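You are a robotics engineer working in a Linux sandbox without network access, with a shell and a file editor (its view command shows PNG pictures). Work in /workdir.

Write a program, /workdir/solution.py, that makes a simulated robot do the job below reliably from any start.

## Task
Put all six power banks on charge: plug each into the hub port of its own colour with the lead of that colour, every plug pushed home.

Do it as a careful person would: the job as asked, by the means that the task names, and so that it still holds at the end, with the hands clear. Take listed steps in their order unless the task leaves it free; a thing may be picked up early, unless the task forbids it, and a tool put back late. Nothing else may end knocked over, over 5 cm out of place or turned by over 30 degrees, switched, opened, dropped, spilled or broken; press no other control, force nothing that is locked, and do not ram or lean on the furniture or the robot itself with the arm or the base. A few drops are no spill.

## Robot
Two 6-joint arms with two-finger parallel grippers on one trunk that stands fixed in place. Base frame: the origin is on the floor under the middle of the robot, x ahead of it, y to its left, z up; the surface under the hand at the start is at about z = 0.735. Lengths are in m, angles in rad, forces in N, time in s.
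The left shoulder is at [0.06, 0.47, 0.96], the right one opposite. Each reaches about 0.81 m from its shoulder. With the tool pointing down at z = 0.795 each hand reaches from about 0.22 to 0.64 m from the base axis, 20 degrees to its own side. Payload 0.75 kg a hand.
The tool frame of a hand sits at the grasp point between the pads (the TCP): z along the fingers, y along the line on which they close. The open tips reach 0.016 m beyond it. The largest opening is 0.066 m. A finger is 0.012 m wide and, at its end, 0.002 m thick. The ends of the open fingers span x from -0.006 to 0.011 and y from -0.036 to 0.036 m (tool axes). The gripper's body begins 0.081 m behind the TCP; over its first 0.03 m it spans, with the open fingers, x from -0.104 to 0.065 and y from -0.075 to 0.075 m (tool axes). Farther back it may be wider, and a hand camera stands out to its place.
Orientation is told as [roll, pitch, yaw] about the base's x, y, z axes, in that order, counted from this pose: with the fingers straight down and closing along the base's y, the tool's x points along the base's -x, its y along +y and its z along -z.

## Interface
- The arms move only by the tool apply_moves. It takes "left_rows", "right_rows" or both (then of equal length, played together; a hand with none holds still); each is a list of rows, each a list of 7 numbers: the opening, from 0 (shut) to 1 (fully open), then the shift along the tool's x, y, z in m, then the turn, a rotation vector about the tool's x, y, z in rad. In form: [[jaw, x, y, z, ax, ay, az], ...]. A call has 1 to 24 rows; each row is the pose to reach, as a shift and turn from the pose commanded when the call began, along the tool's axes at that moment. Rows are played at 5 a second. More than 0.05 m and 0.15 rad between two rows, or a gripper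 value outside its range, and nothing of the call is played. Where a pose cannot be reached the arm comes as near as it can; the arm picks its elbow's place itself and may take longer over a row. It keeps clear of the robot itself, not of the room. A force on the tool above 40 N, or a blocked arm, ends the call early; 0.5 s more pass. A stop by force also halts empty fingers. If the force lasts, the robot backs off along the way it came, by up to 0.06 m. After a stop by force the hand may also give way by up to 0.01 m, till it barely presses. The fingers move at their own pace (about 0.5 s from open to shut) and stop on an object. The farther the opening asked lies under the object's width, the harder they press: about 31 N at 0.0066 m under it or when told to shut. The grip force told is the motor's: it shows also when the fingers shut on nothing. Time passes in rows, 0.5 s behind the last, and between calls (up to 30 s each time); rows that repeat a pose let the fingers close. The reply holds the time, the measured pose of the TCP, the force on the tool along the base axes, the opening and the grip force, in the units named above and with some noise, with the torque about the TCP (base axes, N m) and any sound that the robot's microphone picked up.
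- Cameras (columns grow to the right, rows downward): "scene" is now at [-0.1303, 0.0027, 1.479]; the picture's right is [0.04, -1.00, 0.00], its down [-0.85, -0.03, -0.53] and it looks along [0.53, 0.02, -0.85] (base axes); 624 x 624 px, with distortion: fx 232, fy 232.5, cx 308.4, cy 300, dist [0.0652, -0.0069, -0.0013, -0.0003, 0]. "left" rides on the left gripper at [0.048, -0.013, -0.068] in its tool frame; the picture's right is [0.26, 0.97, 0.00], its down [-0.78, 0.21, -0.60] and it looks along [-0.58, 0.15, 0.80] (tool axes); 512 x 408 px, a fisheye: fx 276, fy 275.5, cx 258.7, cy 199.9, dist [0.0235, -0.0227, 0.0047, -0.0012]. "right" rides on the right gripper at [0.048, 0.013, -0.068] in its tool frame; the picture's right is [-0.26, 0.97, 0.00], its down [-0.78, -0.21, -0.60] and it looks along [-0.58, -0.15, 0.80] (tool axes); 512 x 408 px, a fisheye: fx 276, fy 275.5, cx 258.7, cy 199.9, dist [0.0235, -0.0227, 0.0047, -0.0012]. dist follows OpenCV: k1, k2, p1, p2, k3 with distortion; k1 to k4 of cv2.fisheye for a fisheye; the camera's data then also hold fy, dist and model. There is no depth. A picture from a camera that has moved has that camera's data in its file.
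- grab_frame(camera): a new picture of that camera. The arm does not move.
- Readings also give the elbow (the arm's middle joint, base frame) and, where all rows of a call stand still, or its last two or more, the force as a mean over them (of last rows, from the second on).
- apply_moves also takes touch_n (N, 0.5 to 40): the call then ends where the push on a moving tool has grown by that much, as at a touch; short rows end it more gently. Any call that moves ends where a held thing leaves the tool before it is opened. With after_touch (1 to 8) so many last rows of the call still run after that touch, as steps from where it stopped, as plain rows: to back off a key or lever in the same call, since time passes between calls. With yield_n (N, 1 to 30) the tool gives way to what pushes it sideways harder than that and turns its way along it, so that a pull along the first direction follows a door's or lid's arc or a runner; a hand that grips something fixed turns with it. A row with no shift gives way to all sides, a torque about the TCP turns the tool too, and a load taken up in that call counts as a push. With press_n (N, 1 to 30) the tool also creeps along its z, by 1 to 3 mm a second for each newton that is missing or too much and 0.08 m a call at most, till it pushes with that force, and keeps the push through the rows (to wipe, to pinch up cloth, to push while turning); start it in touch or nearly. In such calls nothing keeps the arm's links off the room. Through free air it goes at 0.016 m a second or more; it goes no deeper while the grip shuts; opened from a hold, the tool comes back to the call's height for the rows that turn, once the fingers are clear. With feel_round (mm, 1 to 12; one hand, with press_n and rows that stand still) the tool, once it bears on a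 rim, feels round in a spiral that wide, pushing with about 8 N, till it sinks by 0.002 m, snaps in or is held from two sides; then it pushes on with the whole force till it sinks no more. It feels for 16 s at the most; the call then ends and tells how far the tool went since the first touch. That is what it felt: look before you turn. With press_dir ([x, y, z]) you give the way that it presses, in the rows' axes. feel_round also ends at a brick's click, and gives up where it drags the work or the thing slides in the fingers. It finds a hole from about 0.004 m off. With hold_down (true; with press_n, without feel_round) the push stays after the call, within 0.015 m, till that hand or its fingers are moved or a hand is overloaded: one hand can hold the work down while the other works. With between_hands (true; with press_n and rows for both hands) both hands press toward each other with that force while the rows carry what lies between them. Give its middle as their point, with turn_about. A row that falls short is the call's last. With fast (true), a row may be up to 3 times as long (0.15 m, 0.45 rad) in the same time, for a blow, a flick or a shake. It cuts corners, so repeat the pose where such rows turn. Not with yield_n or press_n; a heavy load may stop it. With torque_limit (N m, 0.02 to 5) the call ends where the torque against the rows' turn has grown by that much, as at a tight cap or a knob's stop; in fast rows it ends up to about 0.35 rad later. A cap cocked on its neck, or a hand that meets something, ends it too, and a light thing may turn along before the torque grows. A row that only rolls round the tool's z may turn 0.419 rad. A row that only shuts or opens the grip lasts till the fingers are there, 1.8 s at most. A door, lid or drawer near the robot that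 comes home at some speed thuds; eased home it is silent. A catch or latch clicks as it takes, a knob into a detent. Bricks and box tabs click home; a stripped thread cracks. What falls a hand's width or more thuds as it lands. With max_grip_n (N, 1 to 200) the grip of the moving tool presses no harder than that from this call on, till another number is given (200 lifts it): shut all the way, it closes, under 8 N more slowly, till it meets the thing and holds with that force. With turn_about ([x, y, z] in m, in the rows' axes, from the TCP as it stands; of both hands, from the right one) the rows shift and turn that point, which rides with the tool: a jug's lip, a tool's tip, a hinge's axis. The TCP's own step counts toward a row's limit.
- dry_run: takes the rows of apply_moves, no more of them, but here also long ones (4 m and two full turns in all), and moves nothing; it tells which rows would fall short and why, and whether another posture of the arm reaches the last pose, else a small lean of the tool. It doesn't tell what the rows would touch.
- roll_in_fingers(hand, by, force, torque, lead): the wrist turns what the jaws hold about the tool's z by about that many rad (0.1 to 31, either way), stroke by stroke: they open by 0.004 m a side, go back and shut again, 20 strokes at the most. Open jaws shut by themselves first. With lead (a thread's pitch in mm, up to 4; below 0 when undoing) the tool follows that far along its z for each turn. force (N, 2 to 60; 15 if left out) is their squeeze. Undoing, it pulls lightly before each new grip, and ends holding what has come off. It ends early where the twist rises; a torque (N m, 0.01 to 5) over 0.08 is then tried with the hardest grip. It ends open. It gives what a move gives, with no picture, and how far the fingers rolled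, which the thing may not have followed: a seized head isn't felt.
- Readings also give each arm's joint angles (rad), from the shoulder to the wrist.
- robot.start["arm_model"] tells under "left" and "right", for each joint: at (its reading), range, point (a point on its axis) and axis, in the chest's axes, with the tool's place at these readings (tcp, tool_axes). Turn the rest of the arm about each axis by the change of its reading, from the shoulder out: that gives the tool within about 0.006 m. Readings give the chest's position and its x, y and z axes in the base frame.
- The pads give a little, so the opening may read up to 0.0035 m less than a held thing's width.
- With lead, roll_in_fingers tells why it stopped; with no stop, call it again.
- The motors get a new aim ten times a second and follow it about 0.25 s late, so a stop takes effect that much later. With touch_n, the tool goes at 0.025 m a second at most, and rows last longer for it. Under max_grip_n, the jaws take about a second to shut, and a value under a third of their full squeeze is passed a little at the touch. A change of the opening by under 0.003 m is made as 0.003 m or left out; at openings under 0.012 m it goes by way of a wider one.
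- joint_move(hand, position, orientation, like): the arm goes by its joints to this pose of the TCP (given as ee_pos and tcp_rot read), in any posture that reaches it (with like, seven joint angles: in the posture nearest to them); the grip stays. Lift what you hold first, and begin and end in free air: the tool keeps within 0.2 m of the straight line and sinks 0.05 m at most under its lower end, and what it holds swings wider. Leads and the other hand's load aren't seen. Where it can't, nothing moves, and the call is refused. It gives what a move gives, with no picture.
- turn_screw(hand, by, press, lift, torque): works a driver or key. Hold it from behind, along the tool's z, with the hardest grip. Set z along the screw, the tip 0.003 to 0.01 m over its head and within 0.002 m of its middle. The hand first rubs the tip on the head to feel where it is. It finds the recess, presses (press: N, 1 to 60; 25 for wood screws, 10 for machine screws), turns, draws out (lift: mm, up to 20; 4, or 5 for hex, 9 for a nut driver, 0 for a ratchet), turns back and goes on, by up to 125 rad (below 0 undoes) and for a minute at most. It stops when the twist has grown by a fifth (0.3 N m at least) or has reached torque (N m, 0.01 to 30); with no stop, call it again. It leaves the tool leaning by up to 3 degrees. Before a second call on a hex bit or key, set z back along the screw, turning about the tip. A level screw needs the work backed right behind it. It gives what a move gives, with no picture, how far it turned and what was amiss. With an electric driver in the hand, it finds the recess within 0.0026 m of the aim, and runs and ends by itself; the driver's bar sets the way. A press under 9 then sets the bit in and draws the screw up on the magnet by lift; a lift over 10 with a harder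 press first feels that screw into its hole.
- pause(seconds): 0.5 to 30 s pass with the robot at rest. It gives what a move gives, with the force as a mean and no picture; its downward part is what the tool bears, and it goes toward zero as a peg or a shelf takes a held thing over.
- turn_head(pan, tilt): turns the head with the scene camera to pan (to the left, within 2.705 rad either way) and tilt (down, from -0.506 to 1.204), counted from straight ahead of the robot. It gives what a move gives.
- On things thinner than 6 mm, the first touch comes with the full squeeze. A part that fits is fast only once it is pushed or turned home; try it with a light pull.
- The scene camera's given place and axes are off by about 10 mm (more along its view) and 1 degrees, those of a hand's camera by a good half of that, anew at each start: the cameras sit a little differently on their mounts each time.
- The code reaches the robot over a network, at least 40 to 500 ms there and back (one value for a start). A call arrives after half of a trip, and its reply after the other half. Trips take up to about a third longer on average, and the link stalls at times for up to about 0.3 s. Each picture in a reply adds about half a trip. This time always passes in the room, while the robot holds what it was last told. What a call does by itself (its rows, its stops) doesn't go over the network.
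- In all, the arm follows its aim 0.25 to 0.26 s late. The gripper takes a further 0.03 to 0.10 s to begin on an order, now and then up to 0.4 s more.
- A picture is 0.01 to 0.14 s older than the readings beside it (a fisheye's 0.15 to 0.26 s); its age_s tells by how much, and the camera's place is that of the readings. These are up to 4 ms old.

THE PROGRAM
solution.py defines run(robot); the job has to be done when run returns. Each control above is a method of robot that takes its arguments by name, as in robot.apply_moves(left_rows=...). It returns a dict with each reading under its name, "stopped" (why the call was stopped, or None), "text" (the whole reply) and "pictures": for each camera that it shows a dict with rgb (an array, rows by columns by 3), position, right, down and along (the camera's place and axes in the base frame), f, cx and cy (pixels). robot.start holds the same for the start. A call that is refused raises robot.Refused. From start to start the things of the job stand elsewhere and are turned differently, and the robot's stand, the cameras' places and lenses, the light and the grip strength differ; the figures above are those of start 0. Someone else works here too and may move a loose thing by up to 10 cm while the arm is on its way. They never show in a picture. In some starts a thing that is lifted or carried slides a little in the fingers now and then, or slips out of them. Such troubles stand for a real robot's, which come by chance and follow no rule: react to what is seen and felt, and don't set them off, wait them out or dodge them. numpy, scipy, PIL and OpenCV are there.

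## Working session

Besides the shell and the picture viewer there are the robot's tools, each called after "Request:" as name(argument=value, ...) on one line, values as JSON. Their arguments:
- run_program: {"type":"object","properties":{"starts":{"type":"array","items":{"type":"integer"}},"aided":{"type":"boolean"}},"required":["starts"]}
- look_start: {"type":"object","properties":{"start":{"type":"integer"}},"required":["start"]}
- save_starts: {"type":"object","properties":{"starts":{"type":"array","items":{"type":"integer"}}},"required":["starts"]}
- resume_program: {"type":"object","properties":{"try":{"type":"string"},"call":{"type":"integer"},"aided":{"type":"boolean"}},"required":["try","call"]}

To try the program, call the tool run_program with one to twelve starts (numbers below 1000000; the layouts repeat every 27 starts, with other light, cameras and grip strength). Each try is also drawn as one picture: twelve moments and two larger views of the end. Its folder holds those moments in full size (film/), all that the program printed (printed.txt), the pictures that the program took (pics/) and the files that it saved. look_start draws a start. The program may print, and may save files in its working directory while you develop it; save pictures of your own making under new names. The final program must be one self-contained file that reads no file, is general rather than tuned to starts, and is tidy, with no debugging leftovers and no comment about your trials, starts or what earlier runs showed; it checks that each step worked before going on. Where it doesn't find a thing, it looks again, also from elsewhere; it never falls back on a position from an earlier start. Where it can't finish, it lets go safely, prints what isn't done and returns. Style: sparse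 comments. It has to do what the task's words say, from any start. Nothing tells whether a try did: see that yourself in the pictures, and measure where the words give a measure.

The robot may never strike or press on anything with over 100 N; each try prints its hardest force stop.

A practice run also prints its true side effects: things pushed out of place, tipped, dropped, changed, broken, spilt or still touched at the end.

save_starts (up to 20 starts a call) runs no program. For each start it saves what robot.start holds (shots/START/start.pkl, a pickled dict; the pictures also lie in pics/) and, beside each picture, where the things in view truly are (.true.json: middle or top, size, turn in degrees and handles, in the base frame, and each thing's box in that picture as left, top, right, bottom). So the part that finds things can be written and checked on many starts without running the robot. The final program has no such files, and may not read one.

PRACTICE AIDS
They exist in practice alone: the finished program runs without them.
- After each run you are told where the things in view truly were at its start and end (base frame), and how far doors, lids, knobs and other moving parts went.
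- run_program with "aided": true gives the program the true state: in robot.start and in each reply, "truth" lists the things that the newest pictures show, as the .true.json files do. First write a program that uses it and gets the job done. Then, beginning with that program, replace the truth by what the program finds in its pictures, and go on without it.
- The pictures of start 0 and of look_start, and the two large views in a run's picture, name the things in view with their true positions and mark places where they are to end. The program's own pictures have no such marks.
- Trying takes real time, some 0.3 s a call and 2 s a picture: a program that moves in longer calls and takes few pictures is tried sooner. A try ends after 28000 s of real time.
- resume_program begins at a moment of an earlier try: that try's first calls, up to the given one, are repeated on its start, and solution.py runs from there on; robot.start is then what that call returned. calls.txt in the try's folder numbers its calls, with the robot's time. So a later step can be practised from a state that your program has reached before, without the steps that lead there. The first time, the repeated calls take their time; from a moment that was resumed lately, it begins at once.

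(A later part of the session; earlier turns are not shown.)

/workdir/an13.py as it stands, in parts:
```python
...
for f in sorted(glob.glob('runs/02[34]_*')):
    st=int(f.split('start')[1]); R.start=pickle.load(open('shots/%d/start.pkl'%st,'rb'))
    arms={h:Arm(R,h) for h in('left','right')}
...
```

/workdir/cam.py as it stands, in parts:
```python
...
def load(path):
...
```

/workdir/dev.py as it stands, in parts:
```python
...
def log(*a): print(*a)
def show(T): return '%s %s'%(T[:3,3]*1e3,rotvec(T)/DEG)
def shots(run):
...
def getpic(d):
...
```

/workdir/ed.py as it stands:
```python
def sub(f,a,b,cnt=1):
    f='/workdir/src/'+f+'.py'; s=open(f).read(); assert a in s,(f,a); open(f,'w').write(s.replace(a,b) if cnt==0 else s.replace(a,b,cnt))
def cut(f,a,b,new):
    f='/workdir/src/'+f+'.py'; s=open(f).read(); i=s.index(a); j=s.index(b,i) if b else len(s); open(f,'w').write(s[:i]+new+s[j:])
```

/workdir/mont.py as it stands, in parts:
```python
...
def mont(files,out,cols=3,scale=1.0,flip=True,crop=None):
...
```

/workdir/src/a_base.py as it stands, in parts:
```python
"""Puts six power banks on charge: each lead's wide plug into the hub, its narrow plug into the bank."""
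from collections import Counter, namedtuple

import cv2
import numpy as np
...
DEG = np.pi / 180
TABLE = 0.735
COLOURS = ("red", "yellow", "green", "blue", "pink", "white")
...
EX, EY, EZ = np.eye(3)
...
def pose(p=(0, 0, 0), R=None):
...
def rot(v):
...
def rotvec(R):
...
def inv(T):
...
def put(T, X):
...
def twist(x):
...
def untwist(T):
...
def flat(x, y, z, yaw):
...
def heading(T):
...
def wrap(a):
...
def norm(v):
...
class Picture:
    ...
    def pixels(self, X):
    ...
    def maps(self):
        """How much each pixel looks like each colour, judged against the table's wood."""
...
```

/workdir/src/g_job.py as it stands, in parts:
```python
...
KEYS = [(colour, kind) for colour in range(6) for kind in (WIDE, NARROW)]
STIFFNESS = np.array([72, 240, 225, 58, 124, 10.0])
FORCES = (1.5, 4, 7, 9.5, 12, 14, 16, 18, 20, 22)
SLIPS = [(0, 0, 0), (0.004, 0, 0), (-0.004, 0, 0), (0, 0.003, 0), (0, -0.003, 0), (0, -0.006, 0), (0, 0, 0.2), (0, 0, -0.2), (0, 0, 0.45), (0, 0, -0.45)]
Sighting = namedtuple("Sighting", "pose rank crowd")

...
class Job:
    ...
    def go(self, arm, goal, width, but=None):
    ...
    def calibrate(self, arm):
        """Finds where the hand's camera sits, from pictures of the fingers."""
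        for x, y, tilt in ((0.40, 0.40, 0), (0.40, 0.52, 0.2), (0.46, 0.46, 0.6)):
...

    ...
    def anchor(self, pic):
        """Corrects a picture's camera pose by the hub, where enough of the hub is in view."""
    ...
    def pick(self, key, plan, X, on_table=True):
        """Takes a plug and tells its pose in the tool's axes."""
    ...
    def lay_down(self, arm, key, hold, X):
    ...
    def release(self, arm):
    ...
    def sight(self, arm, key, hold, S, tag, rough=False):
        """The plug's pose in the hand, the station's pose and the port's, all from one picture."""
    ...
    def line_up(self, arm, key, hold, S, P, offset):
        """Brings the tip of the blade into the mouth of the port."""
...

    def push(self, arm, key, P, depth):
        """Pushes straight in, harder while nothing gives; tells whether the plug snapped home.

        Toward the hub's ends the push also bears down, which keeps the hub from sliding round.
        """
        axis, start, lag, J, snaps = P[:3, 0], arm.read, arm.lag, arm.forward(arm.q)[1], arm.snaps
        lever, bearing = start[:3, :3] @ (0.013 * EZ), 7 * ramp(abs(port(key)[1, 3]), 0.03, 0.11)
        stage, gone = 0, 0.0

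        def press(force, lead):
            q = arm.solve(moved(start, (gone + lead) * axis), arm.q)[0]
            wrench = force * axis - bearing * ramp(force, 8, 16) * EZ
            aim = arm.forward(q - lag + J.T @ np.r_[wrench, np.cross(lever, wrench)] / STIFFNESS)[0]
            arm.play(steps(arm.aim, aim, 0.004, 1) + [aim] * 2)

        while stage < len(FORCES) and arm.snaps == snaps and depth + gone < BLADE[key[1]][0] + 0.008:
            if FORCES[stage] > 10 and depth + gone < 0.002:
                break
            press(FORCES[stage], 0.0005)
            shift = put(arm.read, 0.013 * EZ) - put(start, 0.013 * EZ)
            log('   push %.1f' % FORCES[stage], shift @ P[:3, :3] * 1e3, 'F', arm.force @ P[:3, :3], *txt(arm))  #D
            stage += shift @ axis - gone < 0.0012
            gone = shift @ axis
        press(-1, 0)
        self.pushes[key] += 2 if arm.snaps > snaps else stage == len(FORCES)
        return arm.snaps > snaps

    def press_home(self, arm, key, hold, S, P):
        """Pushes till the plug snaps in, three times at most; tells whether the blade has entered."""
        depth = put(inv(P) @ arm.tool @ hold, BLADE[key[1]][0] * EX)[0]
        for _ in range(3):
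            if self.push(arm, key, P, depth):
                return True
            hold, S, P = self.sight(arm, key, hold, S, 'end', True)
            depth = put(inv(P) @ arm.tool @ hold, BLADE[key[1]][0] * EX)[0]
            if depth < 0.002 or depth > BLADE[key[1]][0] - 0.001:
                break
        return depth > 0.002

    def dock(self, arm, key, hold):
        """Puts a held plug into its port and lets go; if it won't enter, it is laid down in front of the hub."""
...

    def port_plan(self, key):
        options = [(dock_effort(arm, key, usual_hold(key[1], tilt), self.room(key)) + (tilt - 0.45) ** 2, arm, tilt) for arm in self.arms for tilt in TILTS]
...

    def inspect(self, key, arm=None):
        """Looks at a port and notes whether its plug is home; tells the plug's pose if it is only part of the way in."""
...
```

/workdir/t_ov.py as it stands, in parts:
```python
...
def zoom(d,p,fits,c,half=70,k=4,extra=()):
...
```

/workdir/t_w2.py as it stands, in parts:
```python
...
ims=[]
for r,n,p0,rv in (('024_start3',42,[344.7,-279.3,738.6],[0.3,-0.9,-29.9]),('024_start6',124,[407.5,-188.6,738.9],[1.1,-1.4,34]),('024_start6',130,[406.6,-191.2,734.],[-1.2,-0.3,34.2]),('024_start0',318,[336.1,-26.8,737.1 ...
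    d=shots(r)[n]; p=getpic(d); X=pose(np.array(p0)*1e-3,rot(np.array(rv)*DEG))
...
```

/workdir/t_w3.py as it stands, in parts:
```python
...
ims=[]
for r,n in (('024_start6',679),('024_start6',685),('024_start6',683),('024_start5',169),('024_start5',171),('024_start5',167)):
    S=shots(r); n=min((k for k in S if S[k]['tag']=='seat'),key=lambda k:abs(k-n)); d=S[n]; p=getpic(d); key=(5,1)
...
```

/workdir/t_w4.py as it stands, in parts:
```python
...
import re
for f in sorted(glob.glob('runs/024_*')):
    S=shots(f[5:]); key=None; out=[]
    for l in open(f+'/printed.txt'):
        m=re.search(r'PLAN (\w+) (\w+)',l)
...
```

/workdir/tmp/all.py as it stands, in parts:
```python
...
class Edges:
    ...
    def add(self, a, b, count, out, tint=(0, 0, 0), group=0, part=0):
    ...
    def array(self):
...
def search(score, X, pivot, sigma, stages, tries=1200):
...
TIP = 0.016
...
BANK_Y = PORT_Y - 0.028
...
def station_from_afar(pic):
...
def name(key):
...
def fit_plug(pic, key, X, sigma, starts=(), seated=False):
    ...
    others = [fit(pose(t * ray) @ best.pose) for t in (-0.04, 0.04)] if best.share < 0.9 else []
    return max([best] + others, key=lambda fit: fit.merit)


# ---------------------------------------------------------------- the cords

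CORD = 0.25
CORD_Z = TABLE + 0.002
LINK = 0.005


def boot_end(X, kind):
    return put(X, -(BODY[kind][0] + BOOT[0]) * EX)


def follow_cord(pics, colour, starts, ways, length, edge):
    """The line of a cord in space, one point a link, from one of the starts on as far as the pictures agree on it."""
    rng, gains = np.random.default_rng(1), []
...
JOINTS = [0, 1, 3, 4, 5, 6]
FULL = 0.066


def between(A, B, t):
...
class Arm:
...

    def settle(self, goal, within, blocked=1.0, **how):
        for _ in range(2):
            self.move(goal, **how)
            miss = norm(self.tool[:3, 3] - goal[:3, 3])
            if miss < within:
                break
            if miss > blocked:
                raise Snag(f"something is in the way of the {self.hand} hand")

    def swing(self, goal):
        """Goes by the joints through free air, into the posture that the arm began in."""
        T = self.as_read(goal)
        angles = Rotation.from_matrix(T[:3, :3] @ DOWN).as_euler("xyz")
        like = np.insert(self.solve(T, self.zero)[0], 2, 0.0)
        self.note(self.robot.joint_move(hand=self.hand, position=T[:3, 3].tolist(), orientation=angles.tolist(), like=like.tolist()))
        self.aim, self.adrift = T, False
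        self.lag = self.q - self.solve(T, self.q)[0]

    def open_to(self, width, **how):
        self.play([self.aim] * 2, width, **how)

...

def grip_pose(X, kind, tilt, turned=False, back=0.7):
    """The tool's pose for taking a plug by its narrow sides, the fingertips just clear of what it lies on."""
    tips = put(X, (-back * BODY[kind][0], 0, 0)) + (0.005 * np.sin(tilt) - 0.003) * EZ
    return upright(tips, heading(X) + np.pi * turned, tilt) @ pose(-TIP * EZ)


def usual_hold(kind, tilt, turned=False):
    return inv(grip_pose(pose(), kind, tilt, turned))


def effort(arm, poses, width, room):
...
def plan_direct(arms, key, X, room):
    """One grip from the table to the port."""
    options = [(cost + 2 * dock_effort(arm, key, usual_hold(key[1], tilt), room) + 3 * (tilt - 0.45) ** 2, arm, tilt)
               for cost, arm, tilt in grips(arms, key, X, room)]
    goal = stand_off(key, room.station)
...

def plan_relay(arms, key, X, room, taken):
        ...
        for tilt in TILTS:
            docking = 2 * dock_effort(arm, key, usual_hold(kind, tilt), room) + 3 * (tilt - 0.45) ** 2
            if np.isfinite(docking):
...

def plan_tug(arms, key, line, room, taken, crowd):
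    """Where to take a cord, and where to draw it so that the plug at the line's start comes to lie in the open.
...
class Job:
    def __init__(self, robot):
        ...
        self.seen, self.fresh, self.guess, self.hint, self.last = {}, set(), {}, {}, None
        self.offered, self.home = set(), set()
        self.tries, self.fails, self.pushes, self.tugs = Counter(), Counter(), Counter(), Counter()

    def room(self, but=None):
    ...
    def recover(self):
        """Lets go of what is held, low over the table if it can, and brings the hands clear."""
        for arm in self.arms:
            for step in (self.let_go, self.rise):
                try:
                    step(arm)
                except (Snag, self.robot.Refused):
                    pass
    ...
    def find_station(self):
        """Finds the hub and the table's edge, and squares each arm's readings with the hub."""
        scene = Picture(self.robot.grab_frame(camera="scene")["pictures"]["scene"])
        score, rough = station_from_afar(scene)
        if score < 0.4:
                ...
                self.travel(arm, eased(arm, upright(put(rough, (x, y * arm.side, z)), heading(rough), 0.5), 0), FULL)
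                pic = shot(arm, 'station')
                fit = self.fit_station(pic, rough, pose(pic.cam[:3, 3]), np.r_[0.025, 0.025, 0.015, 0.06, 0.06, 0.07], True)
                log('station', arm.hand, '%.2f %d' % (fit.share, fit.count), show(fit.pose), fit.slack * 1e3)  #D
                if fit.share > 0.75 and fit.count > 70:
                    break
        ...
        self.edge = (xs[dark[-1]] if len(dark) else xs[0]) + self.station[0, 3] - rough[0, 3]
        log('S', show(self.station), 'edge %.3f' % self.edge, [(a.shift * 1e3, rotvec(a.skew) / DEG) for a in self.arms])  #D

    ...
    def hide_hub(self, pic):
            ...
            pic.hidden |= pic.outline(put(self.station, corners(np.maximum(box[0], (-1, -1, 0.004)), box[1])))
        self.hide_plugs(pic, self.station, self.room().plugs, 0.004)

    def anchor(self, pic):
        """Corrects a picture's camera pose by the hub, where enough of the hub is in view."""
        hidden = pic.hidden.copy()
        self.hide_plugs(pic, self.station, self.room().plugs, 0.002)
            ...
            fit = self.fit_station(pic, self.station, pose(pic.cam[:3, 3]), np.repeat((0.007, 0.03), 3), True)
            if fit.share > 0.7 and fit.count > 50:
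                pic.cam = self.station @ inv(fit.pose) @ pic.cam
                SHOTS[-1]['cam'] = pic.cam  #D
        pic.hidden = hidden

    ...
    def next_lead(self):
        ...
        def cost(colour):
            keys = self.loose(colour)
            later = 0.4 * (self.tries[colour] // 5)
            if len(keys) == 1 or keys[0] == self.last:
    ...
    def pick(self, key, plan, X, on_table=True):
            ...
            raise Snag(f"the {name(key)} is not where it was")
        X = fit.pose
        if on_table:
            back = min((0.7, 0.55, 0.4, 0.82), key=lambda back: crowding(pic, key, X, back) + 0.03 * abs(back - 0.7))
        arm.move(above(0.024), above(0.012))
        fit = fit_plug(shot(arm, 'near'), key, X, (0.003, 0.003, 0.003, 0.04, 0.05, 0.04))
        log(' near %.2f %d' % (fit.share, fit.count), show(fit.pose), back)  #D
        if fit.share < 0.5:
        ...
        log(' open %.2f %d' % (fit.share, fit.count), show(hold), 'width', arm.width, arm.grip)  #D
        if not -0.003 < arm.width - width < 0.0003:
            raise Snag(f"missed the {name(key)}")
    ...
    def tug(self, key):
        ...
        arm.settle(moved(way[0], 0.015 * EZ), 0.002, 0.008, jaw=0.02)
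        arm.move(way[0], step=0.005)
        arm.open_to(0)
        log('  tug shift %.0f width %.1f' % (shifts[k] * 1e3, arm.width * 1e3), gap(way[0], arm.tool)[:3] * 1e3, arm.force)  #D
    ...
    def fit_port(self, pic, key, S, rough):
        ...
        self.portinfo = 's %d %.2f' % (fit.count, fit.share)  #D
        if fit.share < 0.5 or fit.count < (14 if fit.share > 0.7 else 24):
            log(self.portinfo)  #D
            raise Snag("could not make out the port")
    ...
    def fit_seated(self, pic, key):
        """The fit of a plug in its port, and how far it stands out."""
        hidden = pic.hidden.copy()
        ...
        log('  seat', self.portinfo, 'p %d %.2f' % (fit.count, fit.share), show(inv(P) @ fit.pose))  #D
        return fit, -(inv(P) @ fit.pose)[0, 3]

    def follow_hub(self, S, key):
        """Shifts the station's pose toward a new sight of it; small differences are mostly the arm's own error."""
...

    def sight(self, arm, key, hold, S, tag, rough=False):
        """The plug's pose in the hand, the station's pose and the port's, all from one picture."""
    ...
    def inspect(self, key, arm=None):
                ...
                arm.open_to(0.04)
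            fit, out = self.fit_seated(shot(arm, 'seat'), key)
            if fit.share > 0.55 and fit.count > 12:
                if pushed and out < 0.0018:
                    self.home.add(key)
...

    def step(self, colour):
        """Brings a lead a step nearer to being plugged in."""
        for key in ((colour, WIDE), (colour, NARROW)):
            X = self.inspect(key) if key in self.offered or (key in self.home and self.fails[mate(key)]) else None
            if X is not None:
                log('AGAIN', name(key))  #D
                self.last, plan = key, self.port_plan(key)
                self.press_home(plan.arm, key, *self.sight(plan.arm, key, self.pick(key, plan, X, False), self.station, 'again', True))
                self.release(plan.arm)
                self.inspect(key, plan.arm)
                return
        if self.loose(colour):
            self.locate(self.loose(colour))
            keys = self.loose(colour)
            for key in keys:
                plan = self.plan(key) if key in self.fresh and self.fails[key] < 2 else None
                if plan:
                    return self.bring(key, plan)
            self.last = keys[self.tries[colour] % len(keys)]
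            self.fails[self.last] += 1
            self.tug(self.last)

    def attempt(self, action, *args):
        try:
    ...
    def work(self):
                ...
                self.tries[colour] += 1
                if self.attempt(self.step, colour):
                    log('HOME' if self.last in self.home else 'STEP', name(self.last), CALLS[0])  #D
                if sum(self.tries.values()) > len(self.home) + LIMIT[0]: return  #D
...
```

View /workdir/tmp/a.png

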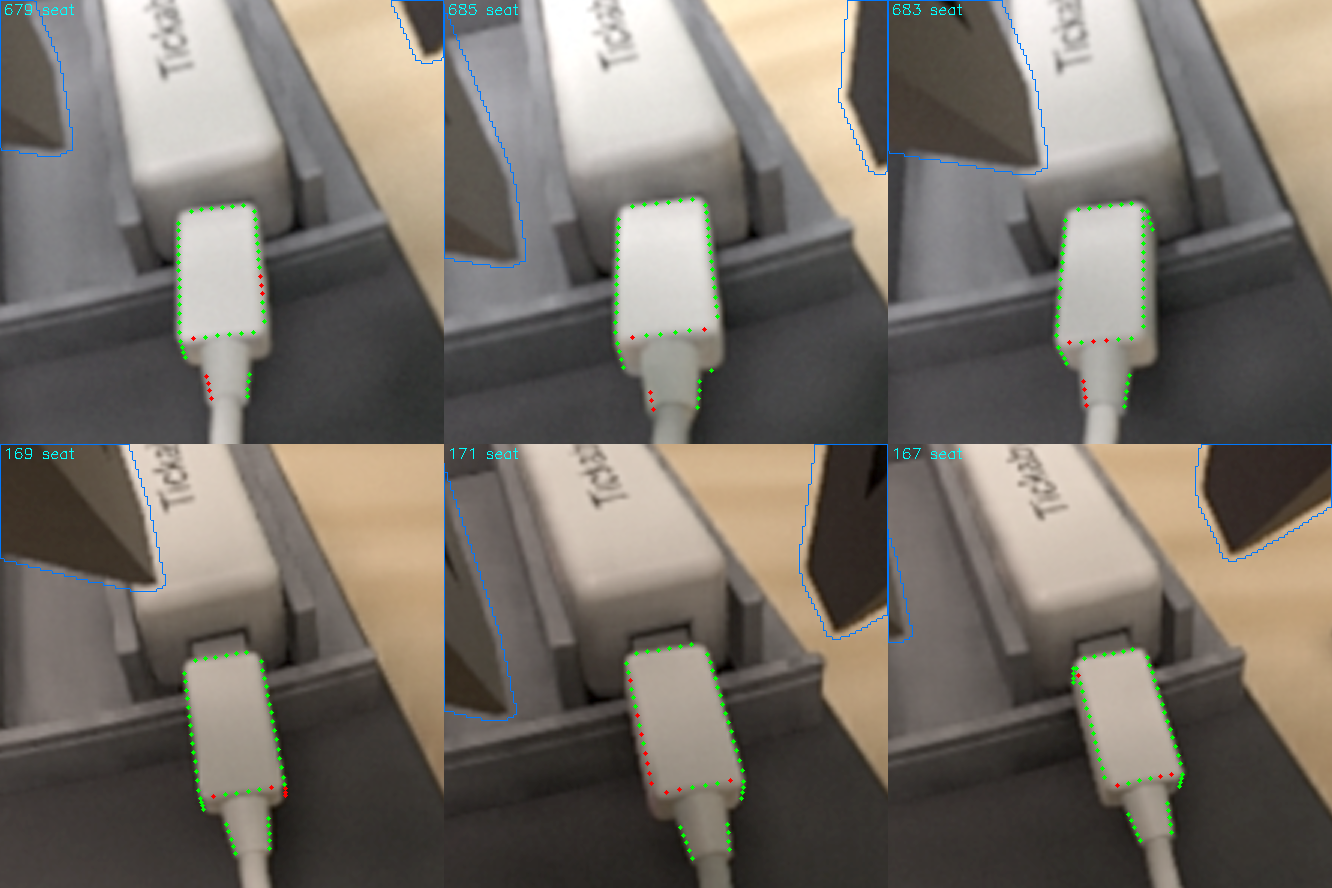

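```bash
cd /workdir; python3 - <<'E'
from ed import *
D='d_arm'; G='g_job'; F='f_plan'
sub(D,'FULL = 0.066\n','FULL = 0.066\nSTIFFNESS = np.array([72, 240, 225, 58, 124, 10.0])\n')
sub(G,'STIFFNESS = np.array([72, 240, 225, 58, 124, 10.0])\n','')
cut(D,'    def settle(','    def swing(','''    def settle(self, goal, within, blocked=1.0, **how):
        """Goes to a pose, a second time if need be; a hand that comes to rest on something takes its weight off again."""
        for _ in range(2):
            self.move(goal, **how)
            miss = norm(self.tool[:3, 3] - goal[:3, 3])
            if miss > blocked:
                raise Snag(f"something is in the way of the {self.hand} hand")
            if self.force[2] > 11:
                return self.move(moved(self.tool, 0.0007 * EZ))
            if miss < within:
                return

    def lean(self, T, force, lag):
        """Commands a pose as read, with the soft joints wound up so that the fingertips push with this force."""
        q = self.solve(T, self.q)[0]
        wound = self.forward(q)[1].T @ np.r_[force, np.cross(T[:3, :3] @ (0.013 * EZ), force)] / STIFFNESS - lag
        aim = self.forward(q + wound / max(1, abs(wound).max() / 0.119))[0]
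        self.play(steps(self.aim, aim, 0.004, 1) + [aim] * 2)

''')
cut(G,'    def push(self','    def port_plan(','''    def push(self, arm, key, P, depth):
        """Pushes straight in, harder while nothing gives; tells whether the plug snapped home."""
        axis, start, lag, snaps = P[:3, 0], arm.read, arm.lag, arm.snaps
        stage, gone = 0, 0.0
        while stage < len(FORCES) and arm.snaps == snaps and depth + gone < BLADE[key[1]][0] + 0.006:
            if FORCES[stage] > 10 and depth + gone < 0.002:
                break
            arm.lean(moved(start, (gone + 0.0005) * axis), FORCES[stage] * axis, lag)
            shift = put(arm.read, 0.013 * EZ) - put(start, 0.013 * EZ)
            log('   push %.1f' % FORCES[stage], shift @ P[:3, :3] * 1e3, 'F', arm.force @ P[:3, :3], *txt(arm))  #D
            stage += shift @ axis - gone < 0.0012
            gone = shift @ axis
        arm.lean(moved(start, gone * axis), -axis, lag)
        self.pushes[key] += stage == len(FORCES)
        return arm.snaps > snaps

    def press_home(self, arm, key, hold, S, P):
        """Pushes till the plug snaps in, three times at most; tells whether the blade may be in the port."""
        tip, snaps = pose(BLADE[key[1]][0] * EX), arm.snaps
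        depth = (inv(P) @ arm.tool @ hold @ tip)[0, 3]
        try:
            for _ in range(3):
                if self.push(arm, key, P, depth):
                    break
                hold, S, P = self.sight(arm, key, hold, S, 'end', True)
                miss = untwist(inv(P) @ arm.tool @ hold @ tip)
                if miss[0] < 0.0011 or abs(miss[1:3]).max() > 0.003:
                    return False
                if norm(miss[3:]) > 0.06:
                    self.straighten(arm, key, hold, P)
                depth = max(miss[0], 0.002)
        except Snag as trouble:
            print(trouble)
        self.pushes[key] += 2 * (arm.snaps > snaps)
        return True

    def straighten(self, arm, key, hold, P):
        """Sets a plug that stands in its port square with it."""
        out = (inv(P) @ arm.tool @ hold)[0, 3]
        arm.move(P @ pose(out * EX) @ inv(hold), step=0.004)

    @contextmanager
    def braced(self, worker, key):
        """Holds the hub down with the other hand where a push toward one of its ends would slide it round."""
        arm = self.arms[worker is self.arms[0]]
        spot = plan_brace(arm, key, self.station) if abs(port(key)[1, 3]) > 0.05 else None
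        if spot is None:
            yield
            return
        self.go(arm, moved(spot, 0.04 * EZ), 0.04)
        pic = shot(arm, 'brace')
        self.anchor(pic)
        spot = moved(spot, gap(spot, arm.tool @ arm.mount @ inv(pic.cam) @ spot)[:3])
        arm.move(moved(spot, 0.015 * EZ), moved(spot, 0.004 * EZ), jaw=0, step=0.008)
        lag = arm.lag
        try:
            arm.lean(arm.as_read(spot), -BRACE * EZ, lag)
            log('  brace', arm.hand, show(inv(self.station) @ spot @ pose(TIP * EZ)), gap(spot, arm.tool)[:3] * 1e3, arm.force)  #D
            yield
        finally:
            arm.lean(arm.read, np.zeros(3), lag)
            arm.move(moved(arm.tool, 0.04 * EZ), step=0.015)

    def dock(self, arm, key, hold):
        """Puts a held plug into its port and lets go; if it won't enter, it is laid down in front of the hub."""
        S = self.station
        self.pushes[key] = 0
        try:
            hold, S, P = self.sight(arm, key, hold, S, 'entry', True)
            self.offered.add(key)
            arm.move(stand_off(key, S) @ inv(hold), step=0.012)
            with self.braced(arm, key):
                hold, S, P = self.sight(arm, key, hold, S, 'down', True)
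                for offset in ((0, 0), (0, 0), (0, 0.0012), (0, -0.0012)):
                    hold, S, P = self.line_up(arm, key, hold, S, P, np.array(offset))
                    if self.press_home(arm, key, hold, S, P):
                        return self.release(arm)
                    arm.move(stand_off(key, S) @ inv(hold), step=0.004)
            raise Snag(f"the {name(key)} did not go in")
        except Snag:
            if arm.jaw == 0 and arm.width > 0.005:
                X = S @ flat(-0.06, port(key)[1, 3], BODY[key[1]][2] / 2, 0)
                arm.move(stand_off(key, S) @ inv(hold), moved(X, port(key)[2, 3] * EZ) @ inv(hold), step=0.008)
                self.lay_down(arm, key, hold, X)
            raise

    def redock(self, key, X):
        """Takes a plug that stands part of the way in its port, and pushes it home."""
        log('AGAIN', name(key))  #D
        plan = self.port_plan(key)
        arm, hold = plan.arm, self.pick(key, plan, X, False)
        try:
            with self.braced(arm, key):
                hold, S, P = self.sight(arm, key, hold, self.station, 'again', True)
                self.straighten(arm, key, hold, P)
                self.press_home(arm, key, *self.sight(arm, key, hold, S, 'again'))
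        finally:
            self.release(arm)
        self.inspect(key, arm)

''')
sub(G,'FORCES = (1.5, 4, 7, 9.5, 12, 14, 16, 18, 20, 22)\n','FORCES = (1.5, 4, 7, 9.5, 12, 14, 16, 18, 20, 22)\nBRACE = 20\n')
sub('a_base','from collections import Counter, namedtuple\n','from collections import Counter, namedtuple\nfrom contextlib import contextmanager\n')
sub(F,'def plan_tug(','''def plan_brace(arm, key, station):
    """The pose for pressing on a bank, as near to the hub's middle as the other hand at the port allows."""
    spots = [station @ upright((x, y, BANK_TOP), -arm.side * turn, tilt) @ pose(-TIP * EZ)
             for y in BANK_Y if (y - port(key)[1, 3]) * arm.side > 0.16
             for x in (0.09, 0.07) for turn in (0.5, 0.8) for tilt in (0.45, 0.6)]
    costs = [max(arm.strain([T, moved(T, 0.04 * EZ)]).max(), 0.5) + 0.003 * k for k, T in enumerate(spots)]
    return spots[np.argmin(costs)] if spots and min(costs) < 0.95 else None


def plan_tug(''')
sub(F,'''+ 3 * (tilt - 0.45) ** 2, arm, tilt)
               for cost''','''+ 6 * (tilt - 0.45) ** 2, arm, tilt)
               for cost''')
sub(F,'docking = 2 * dock_effort(arm, key, usual_hold(kind, tilt), room) + 3 * (tilt - 0.45) ** 2','docking = 2 * dock_effort(arm, key, usual_hold(kind, tilt), room) + 6 * (tilt - 0.45) ** 2')
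cut(F,'def grip_pose(','def usual_hold','''def grip_pose(X, kind, tilt, turned=False, back=0.7):
    """The tool's pose for taking a plug by its narrow sides, the fingertips just clear of what it lies on.

    Where the plug lies rolled, the tool meets it halfway.
    """
    at = flat(*put(X, -back * BODY[kind][0] * EX), heading(X)) @ twist((0, 0, 0, np.arcsin(X[2, 1]) / 2, 0, 0))
    return at @ upright((0.005 * np.sin(tilt) - 0.003) * EZ, np.pi * turned, tilt) @ pose(-TIP * EZ)


''')
E
grep -n "def inspect" -A24 src/g_job.py | head -5; python3 - <<'E'
from dev import *
class R: start=None
for st in (0,2,5,7,9,13):
    R.start=pickle.load(open('shots/%d/start.pkl'%st,'rb'))
    arms=[Arm(R,h) for h in('left','right')]
    sc,S=station_from_afar(Picture(R.start['pictures']['scene']))
    print(st,show(S))
    for key in KEYS:
        y=port(key)[1,3]
        if abs(y)>0.05:
            a=arms[int(y>0)]; T=plan_brace(a,key,S)
            if T is None: print('  ',name(key),None); continue
            W=S@port(key)@inv(usual_hold(key[1],0.45)); A=np.vstack(hand_points(0.04)); 
            g=min(np.linalg.norm(put(w,A)[:,None]-put(t,A)[None],axis=-1).min() for w in (W,moved(W,-0.03*S[:3,0])) for t in (T,moved(T,0.04*EZ)))
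            print('  ',name(key),(inv(S)@T@pose(TIP*EZ))[:3,3],'strain %.2f gap %.3f'%(a.strain([T])[0],g),end=';')
    print()
E
```

```text
587:    def inspect(self, key, arm=None):
588-        """Looks at a port and notes whether its plug is home; tells the plug's pose if it is only part of the way in."""
589-        plan, X, pushed = self.port_plan(key), None, self.pushes[key] >= 2
590-        for view in ([None] if arm else []) + [(0.075 - 0.03 * key[1], 0), (0.04, 0.012), (0.04, -0.012), (0.02, 0)]:
591-            if view:
0 [415.  93. 735.] [  0.   0. -10.]
   wide red plug [ 0.09  -0.042  0.086] strain 0.25 gap 0.108;   narrow red plug [ 0.09  -0.042  0.086] strain 0.25 gap 0.057;   wide yellow plug [ 0.09  -0.098  0.086] strain 0.10 gap 0.093;   narrow yellow plug [ 0.09  -0.098  0.086] strain 0.10 gap 0.039;   wide pink plug [0.09  0.126 0.086] strain 0.00 gap 0.093;   narrow pink plug [0.09  0.126 0.086] strain 0.00 gap 0.090;   wide white plug [0.09  0.126 0.086] strain 0.00 gap 0.143;   narrow white plug [0.09  0.126 0.086] strain 0.00 gap 0.144;
2 [ 337. -129.  735.] [0.  0.  0.5]
   wide red plug [ 0.09  -0.042  0.086] strain 0.30 gap 0.093;   narrow red plug [ 0.09  -0.042  0.086] strain 0.30 gap 0.039;   wide yellow plug [ 0.09  -0.098  0.086] strain 0.41 gap 0.107;   narrow yellow plug [ 0.09  -0.098  0.086] strain 0.41 gap 0.047;   wide pink plug [0.09  0.126 0.086] strain 0.00 gap 0.093;   narrow pink plug [0.09  0.126 0.086] strain 0.00 gap 0.090;   wide white plug [0.09  0.126 0.086] strain 0.00 gap 0.143;   narrow white plug [0.09  0.126 0.086] strain 0.00 gap 0.144;
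5 [454. -18. 735.] [ 0.   0.  12.5]
   wide red plug [ 0.09  -0.042  0.086] strain 0.41 gap 0.093;   narrow red plug [ 0.09  -0.042  0.086] strain 0.41 gap 0.039;   wide yellow plug [ 0.09  -0.098  0.086] strain 0.02 gap 0.093;   narrow yellow plug [ 0.09  -0.098  0.086] strain 0.02 gap 0.039;   wide pink plug [0.09  0.126 0.086] strain 0.00 gap 0.093;   narrow pink plug [0.09  0.126 0.086] strain 0.00 gap 0.090;   wide white plug [0.09  0.126 0.086] strain 0.00 gap 0.143;   narrow white plug [0.09  0.126 0.086] strain 0.00 gap 0.144;
7 [415. -39. 735.] [0.  0.  0.5]
   wide red plug [ 0.09  -0.042  0.086] strain 0.00 gap 0.093;   narrow red plug [ 0.09  -0.042  0.086] strain 0.00 gap 0.039;   wide yellow plug [ 0.09  -0.098  0.086] strain 0.00 gap 0.093;   narrow yellow plug [ 0.09  -0.098  0.086] strain 0.00 gap 0.039;   wide pink plug [0.09  0.126 0.086] strain 0.00 gap 0.093;   narrow pink plug [0.09  0.126 0.086] strain 0.00 gap 0.090;   wide white plug [0.09  0.126 0.086] strain 0.00 gap 0.143;   narrow white plug [0.09  0.126 0.086] strain 0.00 gap 0.144;
9 [466.  21. 735.] [  0.   0. -16.]
   wide red plug [ 0.09  -0.042  0.086] strain 0.07 gap 0.093;   narrow red plug [ 0.09  -0.042  0.086] strain 0.07 gap 0.040;   wide yellow plug [ 0.09  -0.098  0.086] strain 0.00 gap 0.093;   narrow yellow plug [ 0.09  -0.098  0.086] strain 0.00 gap 0.039;   wide pink plug [0.09  0.126 0.086] strain 0.15 gap 0.093;   narrow pink plug [0.09  0.126 0.086] strain 0.15 gap 0.090;   wide white plug [0.09  0.126 0.086] strain 0.15 gap 0.143;   narrow white plug [0.09  0.126 0.086] strain 0.15 gap 0.144;
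13 [397. -72. 735.] [  0.   0. -10.]
   wide red plug [ 0.09  -0.042  0.086] strain 0.00 gap 0.093;   narrow red plug [ 0.09  -0.042  0.086] strain 0.00 gap 0.039;   wide yellow plug [ 0.09  -0.098  0.086] strain 0.08 gap 0.093;   narrow yellow plug [ 0.09  -0.098  0.086] strain 0.08 gap 0.039;   wide pink plug [0.09  0.126 0.086] strain 0.00 gap 0.093;   narrow pink plug [0.09  0.126 0.086] strain 0.00 gap 0.090;   wide white plug [0.09  0.126 0.086] strain 0.00 gap 0.143;   narrow white plug [0.09  0.126 0.086] strain 0.00 gap 0.144;
```

```bash
cd /workdir; python3 - <<'E'
from ed import *
D='d_arm'; G='g_job'; F='f_plan'
sub(F,'for y in BANK_Y if (y - port(key)[1, 3]) * arm.side > 0.16','for y in sorted(BANK_Y, key=abs) if (y - port(key)[1, 3]) * arm.side > 0.16')
sub(G,'''            self.hide_plugs(pic, self.station, self.room().plugs, 0.004)
            starts = [X] + [plug_guess(pic, colour, kind, at)[1] for at in thick_spots(pic, colour, put(X, -0.012 * EX), 0.035)]
            fits = [fit_plug(pic, key, start, (0.004, 0.004, 0.006, 0.05, 0.07, 0.08)) for start in starts if abs(wrap(heading(start) - heading(X))) < 0.3]
            fit = max(fits, key=lambda fit: fit.merit)
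''','''            self.hide_plugs(pic, self.station, self.room().plugs, 0.004)
            fit = refind_plug(pic, key, X)
''')
sub('c_tplug','''    return max([best] + others, key=lambda fit: fit.merit)
''','''    return max([best] + others, key=lambda fit: fit.merit)


def refind_plug(pic, key, X):
    """The fit of a plug on the table near the pose X; its cord may hold it rolled."""
    colour, kind = key
    guesses = [X] + [plug_guess(pic, colour, kind, at)[1] for at in thick_spots(pic, colour, put(X, -0.012 * EX), 0.035)]
    guesses = [G for G in guesses if abs(wrap(heading(G) - heading(X))) < 0.3]
    merit = lambda fit: fit.merit
    level = max((fit_plug(pic, key, G, (0.004, 0.004, 0.006, 0.05, 0.07, 0.08), [G, G @ pose(-0.004 * EX)]) for G in guesses), key=merit)
    if level.share > 0.85:
        return level
    rolls = [twist((x, 0, 0.003, roll, 0, 0)) for x in (0, -0.004) for roll in (-1.1, -0.7, -0.35, 0.35, 0.7, 1.1, 1.57)]
    rolled = max((fit_plug(pic, key, G, (0.004, 0.004, 0.006, 0.7, 0.12, 0.1), [G @ roll for roll in rolls]) for G in guesses), key=merit)
    return rolled if rolled.merit > level.merit + 6 else level
''')
E
cat > t_w5.py <<'E'
from t_ov import *
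import re,time
ims=[]
for f in sorted(glob.glob('runs/024_*')):
    S=shots(f[5:]); key=None
    for l in open(f+'/printed.txt'):
        m=re.search(r'PLAN (\w+) (\w+).*from \[([^\]]*)\] \[([^\]]*)\]',l)
        if m: key=(COLOURS.index(m[2]),int(m[1]=='narrow')); L=pose(np.array(m[3].split(),float)*1e-3,rot(np.array(m[4].split(),float)*DEG))
        m=re.search(r'\[(\d+)\] mid (\S+) \d+ \[([^\]]*)\] \[([^\]]*)\]',l)
        if m and float(m[2])<0.88:
            d=S[int(m[1])]; p=getpic(d); X=d['S']@L
            for k in d['home']|d['offered']: p.hidden|=plug_outline(p,d['S']@port(k),k[1],0.004)
            t=time.time(); fit=refind_plug(p,key,X)
            print(f[9:],m[1],name(key),m[2],'-> %.2f %d'%(fit.share,fit.count),'roll %.0f pitch %.0f z %.1f'%(np.arcsin(fit.pose[2,1])/DEG,np.arcsin(fit.pose[2,0])/DEG,fit.pose[2,3]*1e3),'%.1fs'%(time.time()-t))
            if float(m[2])<0.84: ims.append(zoom(d,p,[fit],p.pixels(put(fit.pose,(-0.014,0,0))),56,3))
mont(ims[:16],'tmp/a.png',4,1,flip=False)
E
python3 t_w5.py
```

```text
start0 112 wide white plug 0.85 -> 0.85 72 roll -1 pitch 0 z 740.3 0.5s
start0 318 wide white plug 0.46 -> 0.46 32 roll 0 pitch -3 z 732.1 0.5s
start0 324 wide white plug 0.41 -> 0.45 37 roll -2 pitch -4 z 735.0 0.5s
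start0 330 narrow white plug 0.87 -> 0.84 52 roll -1 pitch -1 z 738.1 0.4s
start0 598 wide blue plug 0.80 -> 0.77 56 roll -1 pitch -2 z 738.8 0.7s
start0 726 narrow pink plug 0.78 -> 0.78 45 roll -0 pitch -1 z 737.9 0.4s
start0 802 wide green plug 0.81 -> 0.81 62 roll 1 pitch 2 z 735.2 0.5s
start0 849 wide white plug 0.80 -> 0.86 68 roll -3 pitch -1 z 742.7 0.5s
start1 448 narrow green plug 0.83 -> 0.98 44 roll 7 pitch -4 z 737.5 0.4s
start2 150 wide white plug 0.85 -> 0.92 81 roll -1 pitch 3 z 736.0 0.4s
start2 196 narrow white plug 0.82 -> 0.96 64 roll -3 pitch 1 z 736.9 0.4s
start2 244 narrow red plug 0.86 -> 0.86 50 roll 1 pitch 1 z 738.3 0.2s
start2 385 narrow blue plug 0.87 -> 0.87 55 roll -1 pitch 0 z 735.5 0.2s
start2 405 narrow blue plug 0.86 -> 0.86 55 roll -2 pitch 0 z 735.9 0.2s
start2 483 narrow pink plug 0.87 -> 0.87 52 roll 0 pitch 2 z 735.7 0.2s
start3 42 wide white plug 0.50 -> 0.94 79 roll 0 pitch -1 z 736.8 0.3s
start3 48 wide white plug 0.55 -> 0.91 80 roll -0 pitch -1 z 736.6 0.3s
start4 114 wide white plug 0.87 -> 0.87 74 roll -1 pitch 2 z 739.3 0.3s
start4 132 wide white plug 0.63 -> 0.88 75 roll -28 pitch -1 z 741.4 0.4s
start4 149 wide white plug 0.58 -> 0.88 72 roll -24 pitch -4 z 741.0 0.4s
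start4 196 wide white plug 0.62 -> 0.91 78 roll -6 pitch -10 z 736.9 0.4s
start4 204 wide white plug 0.80 -> 0.88 76 roll -7 pitch -8 z 736.8 0.5s
start4 503 wide green plug 0.85 -> 0.85 69 roll 1 pitch -2 z 736.5 0.2s
start6 124 wide white plug 0.52 -> 0.88 73 roll -1 pitch -3 z 735.8 0.3s
start6 492 wide green plug 0.42 -> 0.77 58 roll -0 pitch -1 z 738.0 0.5s
start6 502 wide green plug 0.80 -> 0.80 61 roll 1 pitch -1 z 739.1 0.5s
start6 584 wide pink plug 0.69 -> 0.91 68 roll -7 pitch -4 z 747.4 0.5s
start7 46 wide white plug 0.86 -> 0.86 72 roll 1 pitch 0 z 740.0 0.3s
```

View /workdir/tmp/a.png

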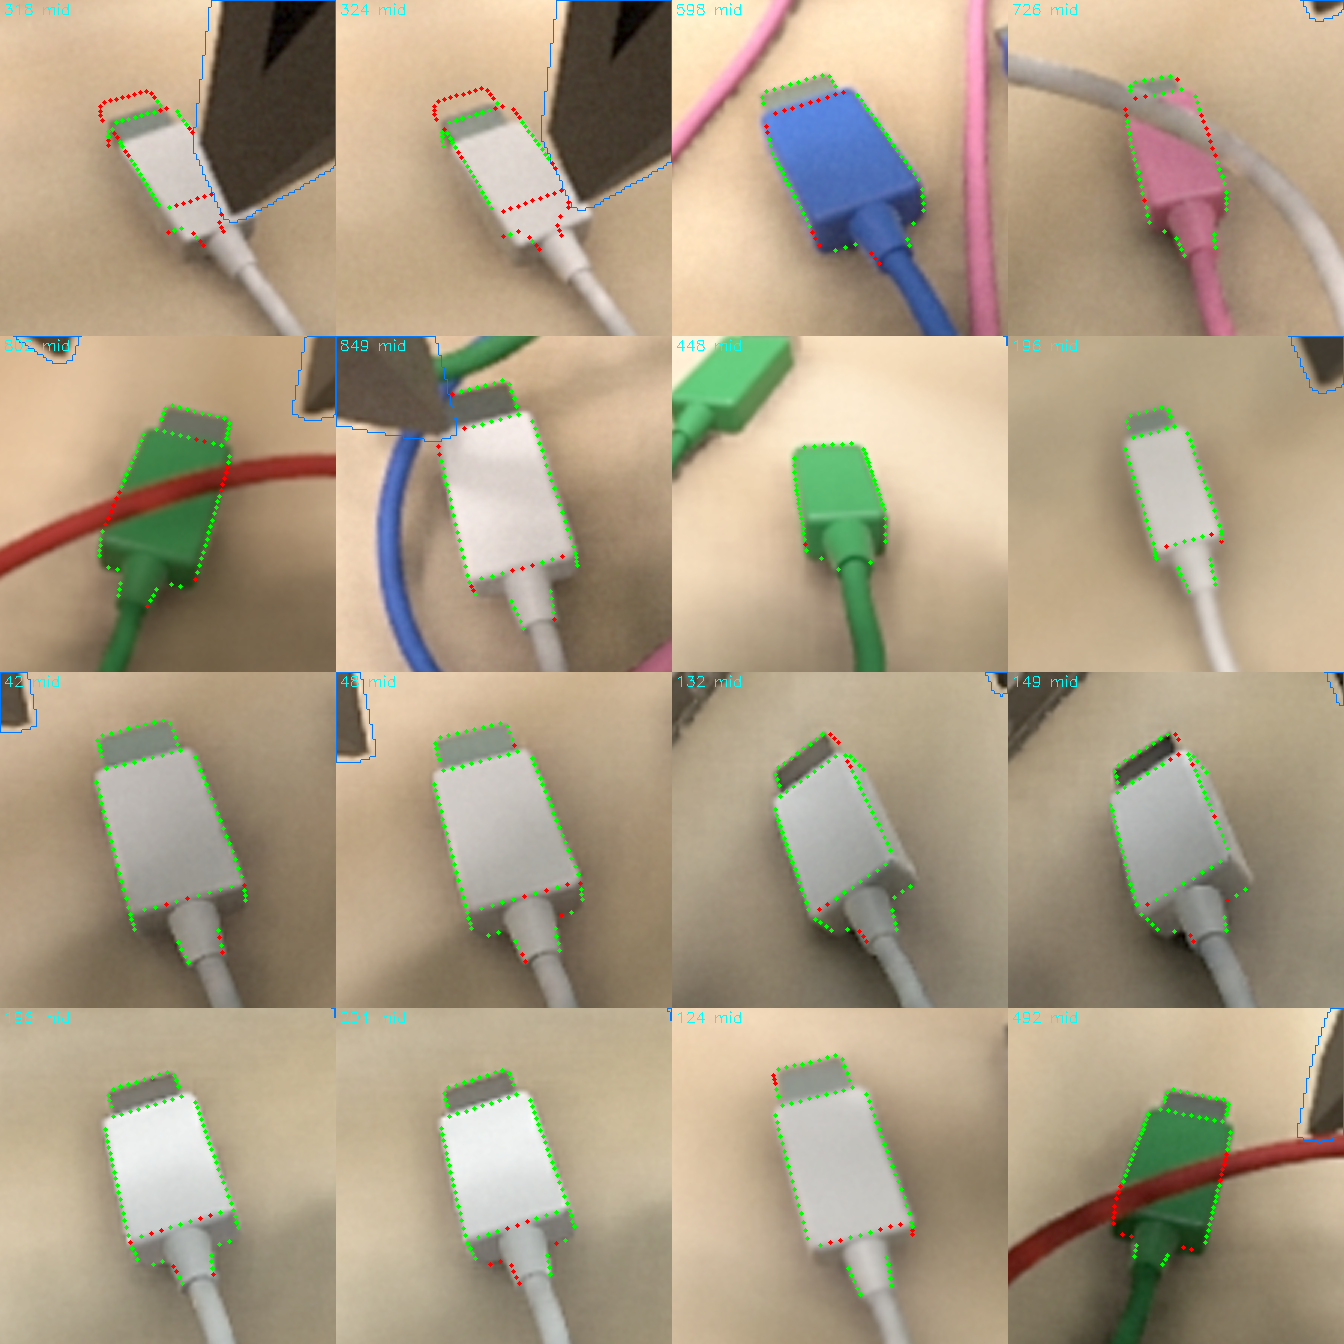

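```bash
cd /workdir; python3 - <<'E'
from ed import *
D='d_arm'; G='g_job'; F='f_plan'
sub('c_tplug','[G, G @ pose(-0.004 * EX)]) for G','[G @ pose(-t * EX) for t in (0, 0.004, 0.008)]) for G')
cut(G,'    def step(self','    def attempt(','''    def step(self, colour):
        """Brings a lead a step nearer to being plugged in."""
        if self.unsure:
            self.find_station()
        for key in ((colour, WIDE), (colour, NARROW)):
            doubt = self.fails[mate(key)] if key in self.home else key in self.pushes and key not in self.seen
            X = self.inspect(key) if doubt or key in self.offered else None
            if X is not None:
                self.last = key
                return self.redock(key, X)
        if self.loose(colour):
            self.locate(self.loose(colour))
            keys = self.loose(colour)
            for key in keys:
                plan = self.plan(key) if key in self.fresh and self.fails[key] % 3 < 2 else None
                if plan:
                    return self.bring(key, plan)
            self.last = keys[self.tries[colour] % len(keys)]
            self.fails[self.last] += 1
            self.tug(self.last)

''')
sub(G,'''                if self.attempt(self.step, colour):
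                    log(''','''                done = self.attempt(self.step, colour)
                self.snags[colour] = 0 if done else self.snags[colour] + 1
                if done: log(''')
sub(G,"later = 0.4 * (self.tries[colour] // 5)","later = 1.5 * (self.snags[colour] // 4 + self.tries[colour] // 10)")
sub(G,'''        self.offered, self.home = set(), set()
        self.tries, self.fails, self.pushes, self.tugs = Counter(), Counter(), Counter(), Counter()
''','''        self.offered, self.home, self.unsure = set(), set(), True
        self.tries, self.snags, self.fails, self.pushes, self.tugs = (Counter() for _ in range(5))
''')
sub(G,'''        scene = Picture(self.robot.grab_frame(camera="scene")["pictures"]["scene"])
''','''        for arm in self.arms:
            if self.station is not None:
                self.go(arm, self.rest_pose(arm), FULL)
        scene = Picture(self.robot.grab_frame(camera="scene")["pictures"]["scene"])
''')
sub(G,'''                pic = shot(arm, 'station')
''','''                pic = shot(arm, 'station')
                self.hide_plugs(pic, rough, self.room().plugs, 0.004)
''')
sub(G,"if fit.share > 0.75 and fit.count > 70:","if fit.share > 0.75 - 0.01 * len(self.home) and fit.count > 70 - 2 * len(self.home):")
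sub(G,'''        log('S', show''','''        self.unsure = False
        log('S', show''')
sub(G,'''        if fit.share < 0.5 or fit.count < (14 if fit.share > 0.7 else 24):
''','''        if fit.share < 0.5 or fit.count < np.interp(fit.share, (0.6, 0.9), (24, 14 if rough else 8)):
            self.unsure = True
''')
sub(G,'''            if fit.share > 0.7 and fit.count > 50:
''','''            if fit.share > 0.7 and fit.count > 50:
                near = min(KEYS, key=lambda key: norm((self.station @ port(key) - pic.cam)[:2, 3]))
                self.follow_hub(fit.pose, near, (0.012, 0.022), (0, 0.9))
''')
cut(G,'    def follow_hub(','    def sight(','''    def follow_hub(self, S, key, offs=(0.005, 0.015), shares=(0.25, 0.85)):
        """Shifts the station's pose toward a new sight of it; small differences are mostly the arm's own error."""
        old, new = self.station @ port(key), S @ port(key)
        T = between(old, new, np.interp(norm(gap(old, new)[:2]), offs, shares))
        self.station = flat(*T[:2, 3], TABLE + port(key)[2, 3], heading(T)) @ inv(port(key))

''')
sub(G,'''        return fit, -(inv(P) @ fit.pose)[0, 3]
''','''        return fit, inv(P) @ fit.pose
''')
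sub(G,'''            fit, out = self.fit_seated(shot(arm, 'seat'), key)
''','''            fit, off = self.fit_seated(shot(arm, 'seat'), key)
''')
sub(G,"if pushed and out < 0.0018:","if pushed and off[0, 3] > -0.002 and norm(rotvec(off)) < 0.09:")
sub(G,'"""The fit of a plug in its port, and how far it stands out."""','"""The fit of a plug in its port, and its pose in the port\'s axes."""')
sub(G,"if not -0.003 < arm.width - width < 0.0003:","if not -0.003 < arm.width - width < -0.0002:")
sub(G,'''        X = fit.pose
        if on_table:
            back''','''        X = fit.pose
        if abs(X[2, 1]) > 0.75:
            self.fails[key] = 2
            raise Snag(f"the {name(key)} lies on its side")
        if on_table:
            back''')
sub(G,'''        arm.move(way[0], step=0.005)
        arm.open_to(0)''','''        arm.settle(way[0], 0.005, step=0.005)
        arm.open_to(0)''')
E
grep -h -o "width 0\.0[0-9]* [0-9.]*" runs/02[34]*/printed.txt | awk '{print $2}' | sort | uniq -c | tr '\n' ' '
cat > t_w.py <<'E'
from dev import *
cases=[('024_start3',100),('024_start3',128),('024_start3',156),('024_start3',295),('024_start5',186),('024_start6',698),('024_start0',413),('024_start3',114)]
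ims=[]
for r,n in cases:
    S=shots(r); n=min(S,key=lambda k:abs(k-n)); d=S[n]; p=getpic(d)
    a=np.ascontiguousarray(d['rgb'][::-1,::-1]); m=np.ascontiguousarray(np.repeat((p.maps[5]*255).astype(np.uint8)[::-1,::-1,None],3,2))
    cv2.putText(a,'%s %d %s'%(r,n,d['tag']),(3,14),0,0.5,(0,255,255),1)
    ims+=[cv2.resize(x,None,fx=0.7,fy=0.7,interpolation=cv2.INTER_AREA) for x in (a,m)]
mont(ims,'tmp/a.png',4,1.0,flip=False)
E
python3 t_w.py; grep -A1 " cord " runs/024_start3/printed.txt | head -12 | cut -c1-420
```

```text
      5 0.0       2 0.0107      18 0.0108      30 0.0109      16 0.011       3 0.0112      31 0.0148      26 0.0149      19 0.015       4 0.0151       1 0.0154       1 0.0162       1 0.0163 [92][94][96][98]  cord from mate 20 [[0.018, -0.154, 0.074], [-0.007, -0.154, 0.074], [-0.03, -0.15, 0.068], [-0.054, -0.145, 0.061]]
TUG wide white plug right 3 [-184.8  -77.5   60.5] [-169.3   40.8   25.6] by [ 40.    0.  -31.2]
[100]the white cord is not where it was; trying again
[104]  seat s 54 1.00 p 40 0.74 [-0.6  0.3  0.6] [-0.2 -2.  -0.2]
--
[108][110][112][114]  cord  13 [[-0.027, -0.194, 0.004], [-0.025, -0.17, 0.009], [-0.024, -0.145, 0.011]]
found no grip on the white cord; trying again
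--
[120][122][124][126]  cord from mate 19 [[0.018, -0.154, 0.074], [-0.006, -0.154, 0.073], [-0.03, -0.149, 0.067], [-0.053, -0.145, 0.059]]
TUG wide white plug right 3 [-180.4  -90.4   57.6] [-171.1   35.    25.9] by [ 40.    0.  -28.3]
[128]the white cord is not where it was; trying again
[132]  seat s 54 1.00 p 37 0.70 [-0.3  0.2  0.2] [-0.2 -0.5 -0.5]
```

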